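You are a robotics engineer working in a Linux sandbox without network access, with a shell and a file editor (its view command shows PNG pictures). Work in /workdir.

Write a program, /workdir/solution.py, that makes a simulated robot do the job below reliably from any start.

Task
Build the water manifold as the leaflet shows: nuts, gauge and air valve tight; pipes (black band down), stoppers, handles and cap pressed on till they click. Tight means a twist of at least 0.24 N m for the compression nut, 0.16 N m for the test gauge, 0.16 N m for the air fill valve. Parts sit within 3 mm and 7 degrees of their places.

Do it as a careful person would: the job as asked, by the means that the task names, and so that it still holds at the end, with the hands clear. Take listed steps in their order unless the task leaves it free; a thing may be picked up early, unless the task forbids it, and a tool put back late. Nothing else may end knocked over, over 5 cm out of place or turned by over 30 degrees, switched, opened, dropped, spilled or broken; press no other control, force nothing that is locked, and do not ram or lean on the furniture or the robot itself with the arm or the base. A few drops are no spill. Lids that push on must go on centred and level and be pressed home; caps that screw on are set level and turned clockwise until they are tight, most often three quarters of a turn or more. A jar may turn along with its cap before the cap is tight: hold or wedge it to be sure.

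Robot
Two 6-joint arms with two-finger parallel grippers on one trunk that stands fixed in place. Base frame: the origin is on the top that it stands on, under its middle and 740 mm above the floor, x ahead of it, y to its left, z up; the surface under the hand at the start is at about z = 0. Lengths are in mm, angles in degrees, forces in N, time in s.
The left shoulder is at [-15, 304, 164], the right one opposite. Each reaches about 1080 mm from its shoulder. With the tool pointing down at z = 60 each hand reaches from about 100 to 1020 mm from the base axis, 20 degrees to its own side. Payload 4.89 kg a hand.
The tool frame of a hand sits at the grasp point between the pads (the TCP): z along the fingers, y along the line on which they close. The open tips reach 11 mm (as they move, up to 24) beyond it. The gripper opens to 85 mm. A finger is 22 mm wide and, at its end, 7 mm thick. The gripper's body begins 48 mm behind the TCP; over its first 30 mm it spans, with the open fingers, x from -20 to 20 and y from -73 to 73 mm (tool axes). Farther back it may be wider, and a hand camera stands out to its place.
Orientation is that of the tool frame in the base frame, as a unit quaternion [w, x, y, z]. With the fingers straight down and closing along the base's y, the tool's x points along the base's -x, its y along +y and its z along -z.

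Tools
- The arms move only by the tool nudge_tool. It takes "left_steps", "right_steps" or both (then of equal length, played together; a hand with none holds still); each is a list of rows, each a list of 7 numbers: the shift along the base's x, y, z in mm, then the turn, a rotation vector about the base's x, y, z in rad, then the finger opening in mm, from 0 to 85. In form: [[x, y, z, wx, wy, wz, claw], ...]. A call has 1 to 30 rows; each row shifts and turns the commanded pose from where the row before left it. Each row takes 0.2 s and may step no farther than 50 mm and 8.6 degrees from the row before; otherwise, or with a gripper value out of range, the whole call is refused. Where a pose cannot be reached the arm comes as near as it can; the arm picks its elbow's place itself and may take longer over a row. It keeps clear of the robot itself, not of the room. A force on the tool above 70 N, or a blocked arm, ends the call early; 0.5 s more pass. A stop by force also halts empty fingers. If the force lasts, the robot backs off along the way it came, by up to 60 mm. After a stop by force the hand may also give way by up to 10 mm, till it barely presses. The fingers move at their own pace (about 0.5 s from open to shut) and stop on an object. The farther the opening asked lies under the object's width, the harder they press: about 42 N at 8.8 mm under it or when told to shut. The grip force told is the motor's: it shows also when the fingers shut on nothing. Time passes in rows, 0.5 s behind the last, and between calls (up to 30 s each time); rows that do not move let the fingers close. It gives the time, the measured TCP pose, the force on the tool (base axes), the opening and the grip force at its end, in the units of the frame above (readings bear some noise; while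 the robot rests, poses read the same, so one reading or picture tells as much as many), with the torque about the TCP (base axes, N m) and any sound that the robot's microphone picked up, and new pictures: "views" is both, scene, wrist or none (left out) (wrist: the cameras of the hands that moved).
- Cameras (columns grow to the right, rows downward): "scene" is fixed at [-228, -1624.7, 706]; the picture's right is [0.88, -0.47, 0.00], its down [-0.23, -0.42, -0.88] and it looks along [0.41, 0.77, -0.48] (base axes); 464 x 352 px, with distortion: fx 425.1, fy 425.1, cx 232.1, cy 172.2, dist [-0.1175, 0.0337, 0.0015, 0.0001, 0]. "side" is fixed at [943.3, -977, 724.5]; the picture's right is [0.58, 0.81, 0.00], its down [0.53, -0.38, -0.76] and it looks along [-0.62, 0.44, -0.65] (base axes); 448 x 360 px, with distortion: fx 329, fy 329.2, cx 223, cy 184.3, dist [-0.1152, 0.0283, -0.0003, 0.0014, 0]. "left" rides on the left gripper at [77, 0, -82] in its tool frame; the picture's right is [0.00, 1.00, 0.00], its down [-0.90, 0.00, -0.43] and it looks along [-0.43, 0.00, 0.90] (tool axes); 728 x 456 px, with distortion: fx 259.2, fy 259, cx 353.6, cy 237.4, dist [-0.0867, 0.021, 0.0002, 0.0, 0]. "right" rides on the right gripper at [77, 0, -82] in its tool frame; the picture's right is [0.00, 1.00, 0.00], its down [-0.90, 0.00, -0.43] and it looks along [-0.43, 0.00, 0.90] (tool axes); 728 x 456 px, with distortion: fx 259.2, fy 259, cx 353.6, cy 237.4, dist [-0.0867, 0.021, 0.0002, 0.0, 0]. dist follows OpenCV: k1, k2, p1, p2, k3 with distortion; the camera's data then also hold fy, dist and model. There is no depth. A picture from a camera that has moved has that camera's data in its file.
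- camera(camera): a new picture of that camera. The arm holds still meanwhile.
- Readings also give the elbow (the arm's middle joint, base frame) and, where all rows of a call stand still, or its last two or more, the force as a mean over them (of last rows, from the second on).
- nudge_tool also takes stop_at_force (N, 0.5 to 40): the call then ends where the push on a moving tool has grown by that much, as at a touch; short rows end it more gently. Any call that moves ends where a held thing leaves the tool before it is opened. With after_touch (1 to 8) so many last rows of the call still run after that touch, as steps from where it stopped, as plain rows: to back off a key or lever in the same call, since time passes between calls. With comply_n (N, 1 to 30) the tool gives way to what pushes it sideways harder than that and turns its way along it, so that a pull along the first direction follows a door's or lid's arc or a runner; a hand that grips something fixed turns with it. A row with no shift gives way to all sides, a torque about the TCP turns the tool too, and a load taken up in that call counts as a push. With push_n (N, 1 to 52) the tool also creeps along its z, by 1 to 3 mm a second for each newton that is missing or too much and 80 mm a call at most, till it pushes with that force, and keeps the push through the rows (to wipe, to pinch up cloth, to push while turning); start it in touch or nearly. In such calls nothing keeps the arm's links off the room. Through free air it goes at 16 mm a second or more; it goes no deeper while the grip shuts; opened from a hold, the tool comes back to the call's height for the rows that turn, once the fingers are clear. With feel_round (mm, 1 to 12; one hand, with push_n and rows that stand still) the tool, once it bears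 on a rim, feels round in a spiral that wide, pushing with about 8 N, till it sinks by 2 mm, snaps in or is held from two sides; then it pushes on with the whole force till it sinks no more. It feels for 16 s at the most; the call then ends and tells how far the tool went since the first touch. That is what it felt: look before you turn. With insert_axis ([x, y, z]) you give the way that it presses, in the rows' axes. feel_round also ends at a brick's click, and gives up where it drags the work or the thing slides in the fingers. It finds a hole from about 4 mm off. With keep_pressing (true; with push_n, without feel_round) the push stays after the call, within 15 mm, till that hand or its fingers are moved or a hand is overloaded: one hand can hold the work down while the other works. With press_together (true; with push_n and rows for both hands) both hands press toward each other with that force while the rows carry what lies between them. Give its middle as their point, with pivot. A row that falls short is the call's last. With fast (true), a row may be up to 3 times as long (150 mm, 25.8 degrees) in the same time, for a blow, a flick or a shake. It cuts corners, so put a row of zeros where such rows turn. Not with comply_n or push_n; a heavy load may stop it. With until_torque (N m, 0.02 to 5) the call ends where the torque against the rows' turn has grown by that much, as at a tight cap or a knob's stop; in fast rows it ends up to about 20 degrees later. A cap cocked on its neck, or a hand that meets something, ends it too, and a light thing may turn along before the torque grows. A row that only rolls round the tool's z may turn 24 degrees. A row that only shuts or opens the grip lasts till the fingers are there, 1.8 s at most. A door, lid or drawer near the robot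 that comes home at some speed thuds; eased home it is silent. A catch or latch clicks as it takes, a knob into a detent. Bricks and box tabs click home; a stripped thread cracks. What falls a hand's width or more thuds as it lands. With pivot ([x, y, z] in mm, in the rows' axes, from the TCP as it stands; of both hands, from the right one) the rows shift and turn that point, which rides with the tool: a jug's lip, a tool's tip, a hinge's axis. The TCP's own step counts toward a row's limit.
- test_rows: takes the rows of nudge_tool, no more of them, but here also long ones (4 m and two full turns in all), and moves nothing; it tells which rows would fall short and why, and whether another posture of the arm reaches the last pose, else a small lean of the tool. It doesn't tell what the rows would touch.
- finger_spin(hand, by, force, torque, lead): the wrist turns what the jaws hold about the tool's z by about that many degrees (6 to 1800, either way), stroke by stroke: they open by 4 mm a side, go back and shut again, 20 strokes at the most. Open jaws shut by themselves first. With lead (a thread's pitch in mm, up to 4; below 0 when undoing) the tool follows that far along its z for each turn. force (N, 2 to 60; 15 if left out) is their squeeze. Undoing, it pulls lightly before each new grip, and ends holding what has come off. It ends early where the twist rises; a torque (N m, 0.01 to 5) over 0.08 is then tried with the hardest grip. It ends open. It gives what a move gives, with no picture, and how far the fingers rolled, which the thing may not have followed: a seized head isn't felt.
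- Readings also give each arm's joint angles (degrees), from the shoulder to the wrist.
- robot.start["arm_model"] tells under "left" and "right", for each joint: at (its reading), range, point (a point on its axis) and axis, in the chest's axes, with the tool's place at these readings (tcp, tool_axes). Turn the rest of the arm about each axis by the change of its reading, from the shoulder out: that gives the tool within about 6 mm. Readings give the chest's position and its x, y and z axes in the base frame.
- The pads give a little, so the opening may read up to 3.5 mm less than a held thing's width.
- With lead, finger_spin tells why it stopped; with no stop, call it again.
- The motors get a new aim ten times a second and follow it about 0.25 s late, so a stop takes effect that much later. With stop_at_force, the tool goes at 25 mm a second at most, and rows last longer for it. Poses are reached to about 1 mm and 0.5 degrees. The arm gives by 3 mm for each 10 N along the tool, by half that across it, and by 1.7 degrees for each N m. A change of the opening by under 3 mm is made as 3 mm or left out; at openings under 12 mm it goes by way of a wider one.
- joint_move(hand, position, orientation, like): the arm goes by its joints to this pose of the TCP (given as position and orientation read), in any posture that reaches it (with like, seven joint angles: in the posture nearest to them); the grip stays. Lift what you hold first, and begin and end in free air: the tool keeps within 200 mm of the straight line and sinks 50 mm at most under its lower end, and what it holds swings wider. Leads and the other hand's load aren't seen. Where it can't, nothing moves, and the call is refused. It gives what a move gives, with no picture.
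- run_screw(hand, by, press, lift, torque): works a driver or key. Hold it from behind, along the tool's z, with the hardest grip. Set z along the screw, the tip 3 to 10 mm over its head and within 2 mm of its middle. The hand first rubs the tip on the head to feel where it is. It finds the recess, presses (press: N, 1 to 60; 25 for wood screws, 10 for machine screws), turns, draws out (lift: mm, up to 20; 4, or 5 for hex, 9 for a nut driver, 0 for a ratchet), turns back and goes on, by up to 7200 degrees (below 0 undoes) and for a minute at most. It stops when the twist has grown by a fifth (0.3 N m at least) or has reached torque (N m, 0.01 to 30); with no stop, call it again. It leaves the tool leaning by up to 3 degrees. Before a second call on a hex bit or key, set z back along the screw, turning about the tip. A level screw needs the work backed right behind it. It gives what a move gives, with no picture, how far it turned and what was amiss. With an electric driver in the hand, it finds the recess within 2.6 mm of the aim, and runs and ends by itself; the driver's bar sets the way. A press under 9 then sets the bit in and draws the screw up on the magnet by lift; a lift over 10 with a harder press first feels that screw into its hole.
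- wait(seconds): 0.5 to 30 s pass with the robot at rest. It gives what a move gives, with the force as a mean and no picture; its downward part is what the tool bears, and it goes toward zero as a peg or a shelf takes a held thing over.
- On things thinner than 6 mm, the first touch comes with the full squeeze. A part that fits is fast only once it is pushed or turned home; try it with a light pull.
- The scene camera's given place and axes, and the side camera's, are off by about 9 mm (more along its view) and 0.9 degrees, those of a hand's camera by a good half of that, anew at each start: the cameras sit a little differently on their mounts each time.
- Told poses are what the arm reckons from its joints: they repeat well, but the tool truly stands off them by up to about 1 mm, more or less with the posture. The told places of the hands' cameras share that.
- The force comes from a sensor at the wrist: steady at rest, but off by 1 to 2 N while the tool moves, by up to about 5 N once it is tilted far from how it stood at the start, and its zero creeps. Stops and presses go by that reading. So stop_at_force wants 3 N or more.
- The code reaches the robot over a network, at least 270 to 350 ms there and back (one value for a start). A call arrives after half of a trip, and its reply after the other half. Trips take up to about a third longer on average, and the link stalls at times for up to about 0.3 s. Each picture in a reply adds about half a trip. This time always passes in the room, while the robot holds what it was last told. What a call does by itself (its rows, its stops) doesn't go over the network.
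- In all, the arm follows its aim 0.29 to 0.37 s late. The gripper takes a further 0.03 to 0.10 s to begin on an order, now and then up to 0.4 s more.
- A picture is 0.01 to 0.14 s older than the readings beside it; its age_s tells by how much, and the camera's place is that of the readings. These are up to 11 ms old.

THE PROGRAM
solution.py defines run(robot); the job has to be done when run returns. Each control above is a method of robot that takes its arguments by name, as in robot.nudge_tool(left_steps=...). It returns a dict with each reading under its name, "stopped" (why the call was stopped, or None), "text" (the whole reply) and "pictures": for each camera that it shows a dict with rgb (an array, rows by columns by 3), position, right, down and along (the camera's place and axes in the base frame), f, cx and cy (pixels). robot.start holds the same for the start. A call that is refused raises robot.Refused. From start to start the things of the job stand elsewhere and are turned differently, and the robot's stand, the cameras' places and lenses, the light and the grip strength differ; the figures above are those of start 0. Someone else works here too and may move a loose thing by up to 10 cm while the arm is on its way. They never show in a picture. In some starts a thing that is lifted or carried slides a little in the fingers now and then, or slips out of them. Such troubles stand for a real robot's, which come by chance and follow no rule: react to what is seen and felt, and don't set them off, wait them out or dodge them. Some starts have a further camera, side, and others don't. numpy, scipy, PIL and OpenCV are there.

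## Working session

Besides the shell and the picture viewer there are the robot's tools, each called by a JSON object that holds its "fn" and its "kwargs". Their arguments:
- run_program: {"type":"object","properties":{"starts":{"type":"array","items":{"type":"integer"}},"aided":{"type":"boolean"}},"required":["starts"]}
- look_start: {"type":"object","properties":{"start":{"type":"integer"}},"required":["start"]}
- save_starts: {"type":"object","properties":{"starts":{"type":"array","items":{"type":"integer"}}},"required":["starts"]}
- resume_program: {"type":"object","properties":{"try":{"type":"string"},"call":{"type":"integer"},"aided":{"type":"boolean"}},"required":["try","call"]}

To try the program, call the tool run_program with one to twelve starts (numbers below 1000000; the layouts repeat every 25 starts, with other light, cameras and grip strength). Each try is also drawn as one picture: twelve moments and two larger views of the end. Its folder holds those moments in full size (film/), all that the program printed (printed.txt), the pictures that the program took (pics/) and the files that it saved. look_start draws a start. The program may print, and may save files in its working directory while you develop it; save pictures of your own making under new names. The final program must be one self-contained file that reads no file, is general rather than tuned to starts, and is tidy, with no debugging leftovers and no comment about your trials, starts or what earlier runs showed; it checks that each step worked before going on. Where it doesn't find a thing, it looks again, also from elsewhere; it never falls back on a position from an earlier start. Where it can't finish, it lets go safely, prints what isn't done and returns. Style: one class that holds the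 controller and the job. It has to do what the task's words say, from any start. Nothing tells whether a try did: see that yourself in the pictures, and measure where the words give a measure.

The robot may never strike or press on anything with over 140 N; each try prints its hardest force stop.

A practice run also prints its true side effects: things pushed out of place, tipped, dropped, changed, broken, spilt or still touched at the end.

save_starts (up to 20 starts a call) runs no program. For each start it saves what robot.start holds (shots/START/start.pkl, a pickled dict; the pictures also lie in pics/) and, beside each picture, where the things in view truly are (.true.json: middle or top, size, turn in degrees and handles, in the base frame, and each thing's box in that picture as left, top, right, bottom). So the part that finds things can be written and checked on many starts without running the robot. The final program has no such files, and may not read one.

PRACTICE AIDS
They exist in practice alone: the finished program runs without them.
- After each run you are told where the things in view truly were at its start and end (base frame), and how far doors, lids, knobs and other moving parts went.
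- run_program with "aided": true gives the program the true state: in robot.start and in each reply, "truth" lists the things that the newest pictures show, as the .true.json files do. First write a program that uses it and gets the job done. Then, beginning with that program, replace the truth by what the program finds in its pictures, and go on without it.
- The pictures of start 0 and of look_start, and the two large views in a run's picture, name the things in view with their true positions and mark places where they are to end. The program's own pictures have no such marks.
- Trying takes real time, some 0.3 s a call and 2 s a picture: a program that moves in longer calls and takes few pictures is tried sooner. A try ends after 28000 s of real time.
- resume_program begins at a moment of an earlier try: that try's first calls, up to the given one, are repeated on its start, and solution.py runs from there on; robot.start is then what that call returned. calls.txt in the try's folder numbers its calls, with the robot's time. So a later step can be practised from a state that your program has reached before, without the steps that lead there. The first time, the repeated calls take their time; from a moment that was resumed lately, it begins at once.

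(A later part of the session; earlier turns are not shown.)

```bash
cd /workdir && ls && cat mk.sh && wc -l src/*.py solution.py mb.py && cat src/tail.py
```

```text
dev
ed.py
mb.py
mk.sh
pics
runs
sheet.py
shots
solution.py
src
start0
tmp
tools_sheet.py
#!/bin/bash
# usage: mk.sh MODE
cd /workdir; cat src/p1.py src/p2.py > mb.py; (cat mb.py; sed "s/@MODE@/$1/" src/tail.py) > solution.py; python3 -c "import solution" && echo built $1
   716 src/p1.py
  1076 src/p2.py
   198 src/tail.py
  1990 solution.py
  1792 mb.py
  5772 total


# ================================================================ development tail
import pickle
import sys
import time
import traceback

MODE = "@MODE@"
console, LOG = print, None


def print(*things):
    if LOG:
        LOG.write(" ".join(map(str, things)) + "\n")
    else:
        console(*things)


def short(frame):
    return None if frame is None else f"[{frame[0, 3]:.1f} {frame[1, 3]:.1f} {frame[2, 3]:.1f} yaw {heading(frame[:, 0]):.1f}]"


def describe(part):
    axis = part.pose[:, 2] if rest_of(part.pose) == "lying" else part.pose[:, 0]
    return f"{part.tone} {part.kind} {rest_of(part.pose)} {middle(part)[:2].round(1)} dir {heading(axis):.0f} r{part.range:.0f} s{part.score:.2f}"


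def tool_text(tool):
    tilt = np.degrees(np.arctan2(tool[2, 0], -tool[2, 2]))
    return f"[{tool[0, 3]:.1f} {tool[1, 3]:.1f} {tool[2, 3]:.1f}] yaw {heading(tool[:, 1]) - 90:.0f} tilt {tilt:.0f}"


class Spy:
    def __init__(self, robot):
        self.robot, self.start, self.Refused, self.count = robot, robot.start, robot.Refused, 0
        self.live = getattr(robot, "replay", None) is not True
        self.tape = open("tape.pkl", "wb") if self.live else None
        self.keep("start", {}, robot.start)

    def keep(self, name, arguments, reply):
        if self.live:
            reply = dict(reply)
            reply["pictures"] = {k: {**p, "rgb": cv2.imencode(".png", p["rgb"])[1]} for k, p in reply.get("pictures", {}).items()}
            pickle.dump((name, arguments, reply), self.tape)
            self.tape.flush()

    def nudge_tool(self, **arguments):
        reply = self.robot.nudge_tool(**arguments)
        self.count += 1
        self.keep("nudge_tool", arguments, reply)
        hand = "left" if "left_steps" in arguments else "right"
        w, x, y, z = reply[f"{hand}_orientation"]
        tool = pose(reply[f"{hand}_position"], 0, Rotation.from_quat([x, y, z, w]).as_matrix())
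        rows = arguments[f"{hand}_steps"]
        options = " ".join(f"{k}={v}" for k, v in arguments.items() if k not in ("left_steps", "right_steps", "pivot", "insert_axis"))
        note = ""
        if reply.get("heard"):
            note += f" HEARD {reply['heard']}"
        if reply["stopped"]:
            note += f" STOP {reply['stopped'][:90]}"
        if "out of reach" in reply["text"]:
            note += " REACH " + reply["text"][reply["text"].index("out of reach") - 30:][:220].replace("\n", " ")
        print(f"   #{self.count} t{reply['clock']:.0f} {hand[0]} {len(rows)}r g{rows[-1][6]:.0f} {options} -> {tool_text(tool)} gap {reply[hand + '_finger_gap']}"
              f" F {reply[hand + '_contact_force']} Tz {reply[hand + '_torque'][2]}{note}")
        return reply

    def camera(self, **arguments):
        reply = self.robot.camera(**arguments)
        self.count += 1
        self.keep("camera", arguments, reply)
        print(f"   #{self.count} picture")
        return reply


def brief(value):
    if isinstance(value, Record):
        fields = vars(value)
        if "entry" in fields:
            return value.name
        if "group" in fields:
            return (f"plan {value.arm.name} direct={value.rest is None} cost={fields.get('cost', 0):.1f} w={value.group.width} "
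                    f"{describe(value.part)} tool {tool_text(value.tool)}" + ("" if value.rest is None else f" rest {short(value.rest)} {rest_of(value.rest)}"))
        if "sweep" in fields:
            return f"strokes {value.arm.name} tilt {value.tilt} centre {value.centre} sweep {value.sweep}"
        if "kind" in fields:
            return describe(value)
        return fields.get("name", "view")
    if isinstance(value, np.ndarray) and value.shape == (4, 4):
        return short(value)
    if isinstance(value, np.ndarray):
        return str(value.round(0))
    if isinstance(value, (list, tuple)):
        return f"{len(value)} items"
    return "fn" if callable(value) else str(value)


def traced(name):
    method = getattr(ManifoldBuilder, name)

    def wrapper(self, *arguments, **options):
        print(f"> {name}({', '.join(map(brief, arguments))})")
        began = time.process_time()
        result = method(self, *arguments, **options)
        print(f"< {name} = {brief(result)} cpu {time.process_time() - began:.1f}")
        if name in ("calibrate", "see_manifold"):
            print("  manifold", short(self.manifold), "mount", self.arm.mount[:3, 3].round(2),
                  np.degrees(Rotation.from_matrix(self.arm.mount[:3, :3]).as_rotvec()).round(2))
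        if name == "measure":
            print("  measured", describe(arguments[0]))
        if name == "survey":
            report(self)
            save_state(self, "survey.pkl")
        if name == "complete":
            save_state(self, f"state_{self.robot.count}.pkl")
        return result

    setattr(ManifoldBuilder, name, wrapper)


def save_state(self, name):
    if self.robot.live:
        with open(name, "wb") as file:
            pickle.dump({k: v for k, v in vars(self).items() if k != "robot"}, file)


def report(self):
    print("manifold", short(self.manifold), "rack", short(self.rack), "easel", short(self.easel))
    for part in sorted(self.loose, key=lambda part: part.kind):
        print("    ", describe(part))


for traced_name in ("survey overview calibrate search see_manifold best_plan stroke_plan measure take put_down bring lead_home "
                    "insert press_home tighten strain complete park track").split():
    traced(traced_name)


class Dropper(ManifoldBuilder):
    """Fault injection: lets go of parts in mid-carry; tightens one thread only."""
    drop = False

    def play(self, rows, **options):
        if self.drop and self.arm.load and len(rows) > 4 and not options:
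            self.drop = False
            k = self.dice.integers(0, len(rows))
            print(f"DROP {self.arm.load.part.tone} {self.arm.load.part.kind} in row {k} of {len(rows)}")
            rows = [list(row) for row in rows[:k + 2]]
            for row in rows[k:]:
                row[6] = min(85, self.arm.load.width[1] + 12)
            super().play(rows)
            super().play([[0] * 6 + [0]])
            self.reading["stopped"] = "injected"
            return "injected"
        return super().play(rows, **options)

    def tighten(self, site):
        return super().tighten(site) if site is self.chosen else True

    def search(self, satisfied, rounds):
        return super().search(satisfied, 1 if rounds == 1 else 0)

    def build(self):
        self.dice = np.random.default_rng(int(abs(self.robot.start["pictures"]["scene"]["position"][0]) * 10))
        self.chosen = [site for site in self.sites if site.kind in THREADS][self.dice.choice([0, 1, 2, 3, 3, 3, 4])]
        self.survey()
        for site in list(self.sites):
            if not any(site is other for other in self.sites):
                continue
            self.drop = self.dice.random() < (0.3 if site.kind in ("pipe", "valve") else 0.45) and site is not self.chosen
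            try:
                self.complete(site)
            except RuntimeError as trouble:
                print("SKIP", site.name, trouble)
                if self.arm.load:
                    break
                for x, yaw in ((-80, 0), (80, 0), (-80, 180), (80, 180)):
                    self.look_at(apply(self.manifold, [x, 0, 20]), 290, yaw)
                self.sites = [other for other in self.sites if other is not site and not (
                    site.kind in ("pipe", "valve") and (other.x, other.y) == (site.x, site.y))]
        self.withdraw()


def run(robot):
    global LOG
    if getattr(robot, "replay", None) is not True:
        LOG = open("log.txt", "w", buffering=1)
    builder = (Dropper if MODE == "drop" else ManifoldBuilder)(Spy(robot))
    try:
        if MODE == "survey":
            builder.survey()
        else:
            builder.build()
    except Exception:
        print(traceback.format_exc())
        console('CRASH', traceback.format_exc()[-300:])
    report(builder)
    save_state(builder, "end.pkl")
    console("calls", builder.robot.count, "clock", builder.reading.get("clock"), "mounted", len(builder.mounted()), "loose", len(builder.loose))
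```

```bash
cd /workdir && sed -n 1,420p src/p1.py
```

```text
"""Builds the water manifold.

The hand cameras find the manifold, the pipe rack, the easel and the loose parts by fitting
solid models to the pictures. A planner chooses for each part a hand, a grasp and a free way
to its place, and force, height, finger gap and the click tell whether the step has worked.
Lengths are in mm, angles in degrees unless a name says otherwise; poses are 4 x 4 matrices.
"""
import heapq
from collections import Counter
from functools import lru_cache
from types import SimpleNamespace as Record

import cv2
import numpy as np
from numpy.linalg import inv, norm
from scipy.ndimage import binary_fill_holes, binary_opening, distance_transform_edt
from scipy.optimize import least_squares
from scipy.spatial import ConvexHull
from scipy.spatial.transform import Rotation

# ---------------------------------------------------------------- geometry

UP = np.array([0.0, 0.0, 1.0])


def turn(axis, degrees):
    return Rotation.from_euler(axis, degrees, degrees=True).as_matrix()


def pose(place=(0, 0, 0), yaw=0.0, attitude=np.eye(3)):
    frame = np.eye(4)
    frame[:3, :3] = turn("z", yaw) @ attitude
    frame[:3, 3] = place
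    return frame


def twist(values):
    """The pose given by a shift and a rotation vector in degrees."""
    return pose(values[:3], 0, Rotation.from_rotvec(np.radians(values[3:])).as_matrix())


def apply(frame, points):
    return np.asarray(points, float) @ frame[:3, :3].T + frame[:3, 3]


def shifted(frames, by):
    frames = np.array(frames)
    frames[..., :3, 3] += by
    return frames


def backed(frames, distance):
    """Tool poses drawn back along the fingers."""
    return shifted(frames, -distance * frames[..., :3, 2])


def spun(frame, centre, angles):
    """Copies of a pose, turned by each angle about the upright through centre."""
    return np.array([pose(centre, angle) for angle in angles]) @ shifted(frame, -np.asarray(centre))


def down(tilt):
    """Attitude of a tool that points down; a positive tilt brings its camera above it."""
    return np.diag([-1.0, 1.0, -1.0]) @ turn("y", tilt)


def heading(vector):
    return np.degrees(np.arctan2(vector[1], vector[0]))


# ---------------------------------------------------------------- solid models

def circle(radius, corners=32, phase=0.0):
    angles = np.radians(phase + np.arange(corners) * 360 / corners)
    return radius * np.c_[np.cos(angles), np.sin(angles)]


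def layers(*sections):
    """The corners of a convex solid, from its outlines at several heights."""
    return np.vstack([np.c_[outline, np.full(len(outline), z)] for outline, z in sections])


def cylinder(radius, foot, top, at=(0, 0)):
    return layers((circle(radius) + at, foot), (circle(radius) + at, top))


def box(x0, x1, y0, y1, z0, z1, chamfer=0.0):
    if chamfer:
        inset = chamfer * np.repeat(1 - np.eye(3), 2, axis=1) * np.tile([1, -1], 3)
        return np.vstack([box(*limits) for limits in [x0, x1, y0, y1, z0, z1] + inset])
    return np.array([[x, y, z] for x in (x0, x1) for y in (y0, y1) for z in (z0, z1)], float)


def shape(solids, covers=()):
    """Edges and faces of a union of convex solids; covers only hide what lies behind them."""
    edges, planes, skins = [], [], []
    for index, corners in enumerate([*solids, *covers]):
        hull = ConvexHull(corners)
        planes.append(np.unique(hull.equations.round(5), axis=0))
        face, side = np.nonzero(hull.neighbors > np.arange(len(hull.neighbors))[:, None])
        normals = hull.equations[face, :3], hull.equations[hull.neighbors[face, side], :3]
        ends = [corners[hull.simplices[face, (side + k) % 3]] for k in (1, 2)]
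        found = np.stack([*ends, *normals], 1)[np.sum(normals[0] * normals[1], 1) < 0.9999]
        long = [np.linspace(a, b, int(norm(b - a) / 20) + 2) for a, b, _, _ in found if norm(b - a) > 30]
        skins.append(np.vstack([corners, *long]))
        if index < len(solids):
            edges.append(found)
    start, end, left, right = np.concatenate(edges).transpose(1, 0, 2)
    return Record(solids=list(solids), planes=planes, skins=skins, start=start, end=end,
                  left=left, right=right, sharp=np.sum(left * right, 1) < 0.93)


def block(frame, x0, x1, y0, y1, z0, z1, rounding=0.0):
    """An obstacle: a box in the given frame, grown sideways by rounding (so also a cylinder)."""
    centre = frame @ pose([(x0 + x1) / 2, (y0 + y1) / 2, (z0 + z1) / 2])
    half = np.array([x1 - x0, y1 - y0, z1 - z0]) / 2
    extent = abs(centre[:3, :3]) @ (half + [rounding, rounding, 0])
    return Record(frame=centre, half=half, rounding=rounding, extent=extent)


def post(frame, radius, foot, top, at=(0, 0)):
    return block(frame, at[0], at[0], at[1], at[1], foot, top, radius)


# The manifold's x runs along its bar from the air valve to the gauge; its valves point to -y.
BAR_Y, VALVE_Y, AIR_X, GAUGE_X = 12.5, -32.5, -130, 135
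OUTLETS = {"red": -65, "white": 0, "blue": 65}


def manifold_solids():
    solids = [box(-170, 170, -57.5, 57.5, 0, 18.2), box(-152, 152, -3.5, 28.5, 18.2, 51, 3),
              cylinder(6.35, 51, 63, (AIR_X, BAR_Y)), cylinder(6.35, 51, 62, (GAUGE_X, BAR_Y))]
    for x in OUTLETS.values():
        at = (x, BAR_Y)
        solids += [cylinder(11.5, 51, 68, at), box(x - 12, x + 12, -43.4, -3.5, 18.2, 45.2, 2.8),
                   np.vstack([cylinder(5.25, 68, 82, at), cylinder(3.7, 82, 84, at)]),
                   np.vstack([box(x - 4.75, x + 4.75, -34.85, -30.15, 45.2, 56.7),
                              box(x - 4.75, x + 4.75, -33.65, -31.35, 56.7, 58.2)])]
    for x in (-100, 100):
        solids += [box(x - 6, x + 6, -5, 30, 18.2, 52.7), box(x - 6, x + 6, -19.3, 44.3, 18.2, 20)]
    return solids


def manifold_blocks(frame):
    blocks = [block(frame, -170, 170, -57.5, 57.5, 0, 20), block(frame, -166, 166, -4, 29, 0, 52),
              post(frame, 6.5, 0, 63, (AIR_X, BAR_Y)), post(frame, 6.5, 0, 63, (GAUGE_X, BAR_Y))]
    for x in OUTLETS.values():
        blocks += [post(frame, 11.5, 0, 68, (x, BAR_Y)), post(frame, 5.5, 0, 84, (x, BAR_Y)),
                   block(frame, x - 12, x + 12, -44, 0, 0, 46), block(frame, x - 5, x + 5, -35, -30, 0, 58)]
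    return blocks


def handle_solids():
    hub = [(-5.5, 0), (5.5, 0), (5.5, 15.2), (-5.5, 15.2)]
    wing = np.array([(5.5, 0), (12, 0), (21, 5), (21, 19.3), (5.5, 15.2)])
    return [np.array([[x, y, z] for x, z in outline for y in (-7, 7)], float)
            for outline in (hub, wing, wing * [-1, 1])]


MANIFOLD = shape(manifold_solids())
RACK_BOXES = [(-75, 75, -20, 80, 0, 8), (-75, 75, 40, 80, 8, 26)]
RACK_PEGS, RACK_TOP = (-50, 0, 50), 8
RACK = shape([box(*limits) for limits in RACK_BOXES])
EASEL_LEAN = pose(attitude=turn("y", 30))
EASEL = shape([apply(EASEL_LEAN, box(-2, 10, -225, 225, 0, 310)), box(0, 170, -225, 225, 0, 2)])

# Each part stands on its origin with z up, as it is mounted.
#   tones: its colours     radius, height: its bulk     side: height of its axis when it lies
#   width: what the fingers close on, least and most     opening: the gap that passes over it
#   standing: height of the fingertips over its foot     lying: their place along its axis
KINDS = {
    "pipe": Record(model=shape([cylinder(7.5, 0, 90), cylinder(5.7, 90, 90.1)]),
                   tones=tuple(OUTLETS), radius=7.5, height=90, side=7.5,
                   width=(15, 15), opening=35, standing=21, lying=36),
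    "ring": Record(model=shape([cylinder(10.7, 0, 9.4), cylinder(8.9, -0.1, 9.5)]),
                   tones=("copper",), radius=10.7, height=9.4, side=10.3,
                   width=(20, 21.5), opening=34, standing=2, lying=5),
    "nut": Record(model=shape([cylinder(16.7, 0, 21.7), cylinder(8.9, 21.7, 21.8), cylinder(11.5, -0.1, 0)]),
                  tones=("brass", "copper"), radius=17, height=21.7, side=15.7,
                  width=(31.3, 34), opening=47, standing=6, lying=14),
    "stopper": Record(model=shape([layers((circle(3.5), 0), (circle(5), 1.5), (circle(5), 14)),
                                   cylinder(10.1, 14, 27)]),
                      tones=("black",), radius=10.3, height=27, side=10.1,
                      width=(20, 21.5), opening=34, standing=15, lying=20.5),
    "handle": Record(model=shape(handle_solids()),
                     tones=tuple(OUTLETS), radius=21, height=19.3, side=7,
                     width=(42, 42), opening=55, standing=10, lying=14),
    "valve": Record(model=shape([layers((circle(13.3, 6, 30), 0), (circle(13.3, 6, 30), 16.8)),
                                 layers((circle(10), 16.8), (circle(3.1), 20)), cylinder(3.1, 20, 41.3)]),
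                    tones=("brass", "copper"), radius=13.4, height=41.3, side=11.7,
                    width=(23.2, 27), opening=40, standing=4, lying=14),
    "cap": Record(model=shape([cylinder(7.5, 0, 14.2)]),
                  tones=("brass",), radius=7.5, height=14.2, side=7.5,
                  width=(14, 15.5), opening=29, standing=4, lying=11),
    "gauge": Record(model=shape([cylinder(12.5, 0, 21.5), cylinder(25.4, 21.5, 37.5),
                                 cylinder(25.9, 37.5, 43.3), cylinder(23.1, 43.3, 43.4)]),
                    tones=("white", "black"), radius=26, height=43.4, side=25.9,
                    width=(49.5, 52), opening=68, standing=25, lying=33),
}
RESTS = {"pipe": ("lying", "standing"), "ring": ("standing", "lying"),
         "stopper": ("lying", "inverted"), "valve": ("lying", "standing"),
         "handle": ("lying", "standing", "inverted")}


def rests(kind):
    return RESTS.get(kind, ("standing", "lying", "inverted"))


def resting(kind, rest, x, y, yaw):
    """The pose of a part that rests on the table with its middle over x, y."""
    spec = KINDS[kind]
    if rest == "lying":
        return pose([x, y, spec.side], yaw, turn("x", 90)) @ pose([0, 0, -spec.height / 2])
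    if rest == "inverted":
        return pose([x, y, spec.height], yaw, turn("x", 180))
    return pose([x, y, 0], yaw)


def rest_of(frame):
    return ("inverted", "lying", "standing")[int(np.round(frame[2, 2])) + 1]


def make_part(kind, tone, frame, score=1.3, racked=False):
    """score tells how well the part fitted the picture, range from how far that was taken."""
    return Record(kind=kind, tone=tone, pose=frame, score=score, range=300.0, racked=racked, home=False)


def doubt(part):
    return part.range * (1.6 - part.score) ** 2


def middle(part):
    return apply(part.pose, [0, 0, KINDS[part.kind].height / 2])


def part_blocks(kind, frame):
    if kind == "handle":
        return [block(frame, -21, 21, -7, 7, 0, 19.3)]
    if kind == "valve":
        return [post(frame, 13.4, 0, 19), post(frame, 3.5, 0, 41.3)]
    return [post(frame, KINDS[kind].radius, 0, KINDS[kind].height)]


# ---------------------------------------------------------------- the gripper

def tip(gap):
    """How far the fingertips reach beyond the TCP."""
    return np.sqrt(57.15 ** 2 - (gap / 2 - 6.5) ** 2) - 32.5


def finger_boxes(gap):
    """(frame, limits) of the pads and links of both fingers, in tool axes."""
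    end, face = tip(gap), gap / 2
    swing = np.array([0, face - 6.5, end + 32.5])
    inner_root, outer_root = np.array([0, 12.7, -76.5]), np.array([0, 30.6, -83])
    knuckle = outer_root + turn("x", 41.2 - np.degrees(np.arcsin(swing[1] / 57.15))) @ [0, 31.5, -4.1]

    def link(a, b, half_width, radius):
        frame = pose(a, 0, turn("x", np.degrees(np.arctan2(a[1] - b[1], b[2] - a[2]))))
        return frame, (-half_width, half_width, -radius, radius, -0.7 * radius, norm(b - a) + 0.7 * radius)

    boxes = [(pose(), (-11, 11, face, face + 6.5, end - 37.5, end)),
             (pose(), (-8, 8, face + 6.5, face + 12.5, end - 42, end - 8)),
             link(inner_root + swing, outer_root + swing, 13.5, 7),
             link(outer_root + swing, knuckle, 13.5, 8), link(inner_root, inner_root + swing, 19.5, 6)]
    return [(pose(yaw=yaw) @ frame, limits) for yaw in (0, 180) for frame, limits in boxes]


PALM_BOXES = [(pose(), (-20, 20, -42, 42, -75, -48)), (pose(), (-32, 32, -42, 42, -101, -75))]
CAMERA_BOXES = [(pose(), (62, 98, -17, 17, -119, -82)), (pose(), (36, 64, -9, 9, -128, -108)),
                (pose(), (-56, -33, -17, 17, -124, -84))]


@lru_cache(maxsize=None)
def hand_spheres(gap):
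    """Rows of x, y, z and radius that cover the gripper; the pads' have no radius."""
    spheres = [[0, 0, z, 39] for z in (-125, -150, -175, -200)]
    for index, (frame, limits) in enumerate(finger_boxes(gap) + PALM_BOXES + CAMERA_BOXES):
        step, radius = (8, 0) if index in (0, 5) else (14, 1)
        low, high = np.reshape(limits, (3, 2)).T
        axes = [np.linspace(a, b, int(np.ceil((b - a) / step)) + 1) for a, b in zip(low, high)]
        grid = np.stack(np.meshgrid(*axes), -1).reshape(-1, 3)
        skin = apply(frame, grid[((grid == low) | (grid == high)).any(1)])
        spheres.extend(np.c_[skin, np.full(len(skin), radius)])
    return np.array(spheres)


def load_spheres(kind, hold):
    """Spheres that cover a part held at the pose hold, in tool axes."""
    spec = KINDS[kind]
    if kind == "handle":
        centres, radius = np.array([[x, 0, z] for x in (-16, -5, 5, 16) for z in (5, 14)]), 8
    else:
        radius = spec.radius
        inset = min(radius, spec.height) / 2
        centres = np.linspace(inset * UP, (spec.height - inset) * UP, int(spec.height / radius) + 1)
    return np.c_[apply(hold, centres), np.full(len(centres), radius + 1)]


# ---------------------------------------------------------------- pictures

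def make_view(picture, mount, tool, gap, slack):
    """A picture with its camera, the mat in it, and the area that the fingers hide."""
    left, _, right = np.linalg.svd(np.array([picture[key] for key in ("right", "down", "along")]).T)
    told = pose(picture["position"], 0, left @ right)
    rgb = picture["rgb"].astype(np.float32)
    view = Record(told=told, eye=told @ mount, tool=tool, gap=gap, size=rgb.shape[:2],
                  lens=np.array([[picture["f"], 0, picture["cx"]],
                                 [0, picture.get("fy", picture["f"]), picture["cy"]], [0, 0, 1]]),
                  distortion=np.array(picture.get("dist", np.zeros(5)), float),
                  image=cv2.GaussianBlur(np.log(rgb + 25), (0, 0), 0.6))
    red, green, blue = np.log(cv2.GaussianBlur(rgb, (0, 0), 0.7) + 12).transpose(2, 0, 1)
    hue = np.dstack([red - green, blue - green])
    greenish = hue[::3, ::3][(abs(hue[::3, ::3, 1] + 0.36) < 0.24) & (green[::3, ::3] > 4)]
    mat_hue = np.array([-0.08, -0.35])
    if len(greenish) > 100:
        mat_hue = np.median(greenish[greenish[:, 0] <= np.percentile(greenish[:, 0], 20)], 0)
        for _ in range(3):
            mat_hue = np.median(greenish[norm(greenish - mat_hue, axis=1) < 0.1], 0)
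    hue -= mat_hue.astype(np.float32)
    off_hue = norm(hue / np.float32([0.15, 0.2]), axis=2)
    weight = ((off_hue < 0.7) & (red < np.log(242 + 12))).astype(np.float32) + 1e-4
    light = green - cv2.GaussianBlur(green * weight, (0, 0), 7) / cv2.GaussianBlur(weight, (0, 0), 7)
    view.tone = np.dstack([hue, light])
    view.mat = (np.hypot(off_hue, light / 0.55) < 1) & (red < np.log(242 + 12))
    mask_fingers(view, slack)
    return view


def mask_fingers(view, slack):
    solids = [apply(frame, box(*limits)) for frame, limits in finger_boxes(view.gap) + PALM_BOXES]
    view.fingers = grown(silhouette(view, solids, view.tool), slack)


def grown(mask, pixels):
    disc = cv2.getStructuringElement(cv2.MORPH_ELLIPSE, (2 * pixels + 1, 2 * pixels + 1))
    return cv2.dilate(mask.astype(np.uint8), disc) > 0


def project(view, points):
    """Pixels of points; those behind the camera fall far outside the picture."""
    local = (points - view.eye[:3, 3]) @ view.eye[:3, :3]
    flat = local[..., :2] / np.maximum(local[..., 2:], 1e-3)
    flat /= np.maximum(norm(flat, axis=-1, keepdims=True) / 3, 1)
    x, y = flat[..., 0], flat[..., 1]
    k1, k2, p1, p2, k3 = view.distortion
    r2 = x * x + y * y
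    scale = 1 + r2 * (k1 + r2 * (k2 + r2 * k3))
    bent = np.stack([x * scale + 2 * p1 * x * y + p2 * (r2 + 2 * x * x),
                     y * scale + p1 * (r2 + 2 * y * y) + 2 * p2 * x * y], -1)
    return bent * view.lens.diagonal()[:2] + view.lens[:2, 2]


def on_level(view, pixel, height):
    """The point at this height that a pixel shows."""
    flat = cv2.undistortPoints(np.array([[pixel]], float), view.lens, view.distortion).ravel()
    ray = view.eye[:3, :3] @ [*flat, 1]
    return view.eye[:3, 3] + ray * (height - view.eye[2, 3]) / min(ray[2], -1e-3)


def sample(view, layer, pixels, margin=2):
    """The layer's values at the pixels, and which of them the picture shows."""
    size = np.array(view.size[::-1])
    u, v = np.moveaxis(np.clip(pixels.round(), 0, size - 1).astype(int), -1, 0)
    inside = ((pixels > margin) & (pixels < size - 1 - margin)).all(-1)
    return layer[v, u], inside & ~view.fingers[v, u]


def silhouette(view, solids, frame, corner=(0, 0), size=None):
    mask = np.zeros(size or view.size, np.uint8)
    for corners in solids:
        pixels = (project(view, apply(frame, corners)) - corner) * 16
        cv2.fillConvexPoly(mask, cv2.convexHull(pixels.round().astype(np.int32)), 255, cv2.LINE_8, 4)
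    return mask > 0


def visible_edges(model, eye, step):
    """Points on the outlines and sharp edges that are seen from eye, with their directions."""
    sight = eye - model.start
    left, right = np.sum(model.left * sight, 1) > 0, np.sum(model.right * sight, 1) > 0
    shown = (left ^ right) | (model.sharp & left)
    along = (model.end - model.start)[shown]
    lengths = norm(along, axis=1)
    reach = np.cumsum(lengths)
    stations = np.arange(step / 2, reach[-1], step)
    edge = np.searchsorted(reach, stations)
    directions = along[edge] / lengths[edge, None]
    points = model.end[shown][edge] - directions * (reach[edge] - stations)[:, None]
    seen = np.ones(len(points), bool)
    for planes in model.planes:
        rate = (eye - points) @ planes[:, :3].T
        rate[abs(rate) < 1e-9] = 1e-9
        cut = -(points @ planes[:, :3].T + planes[:, 3] + 0.05) / rate
        seen &= np.where(rate < 0, cut, 0).max(1).clip(0) >= np.where(rate > 0, cut, 1).min(1)
    return points[seen], directions[seen]


def nearest_edges(view, pixels, normals, width):
    """How far along each normal the picture has an edge, and how clear that edge is."""
    offsets = np.arange(-width - 1, width + 1.01, 0.5)
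    profile = 0
    for side in (-1, 0, 1):
        spots = pixels[:, None] + normals[:, None] * offsets[:, None] + side * normals[:, None, ::-1] * [1, -1]
        profile += cv2.remap(view.image, spots.astype(np.float32), None, cv2.INTER_LINEAR) / 3
    slope = norm(profile[:, 2:] - profile[:, :-2], axis=2)
    before, here, after, offsets = slope[:, :-2], slope[:, 1:-1], slope[:, 2:], offsets[2:-2]
    merit = ((here >= after) & (here > before)) * np.sqrt(here) * np.exp(-(offsets / width) ** 2)
    best = np.arange(len(pixels)), merit.argmax(1)
    before, here, after, found = before[best], here[best], after[best], merit[best] > 0
    between = 0.25 * (before - after) / np.minimum(before - 2 * here + after, -1e-6)
    return offsets[best[1]] + between * found, np.clip((here - 0.04) / 0.16, 0, 1) * found


def fit(views, model, place, spread, widths, step, start=None):
    """Fits the values from which place(values, view) makes the model's pose.

    The values are expected within spread of zero. Returns them with the share of the model's
    edges that the pictures confirm."""
    values = np.zeros(len(spread)) if start is None else start
    stiffness, quality = 1 / np.square(spread), 0.0
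```

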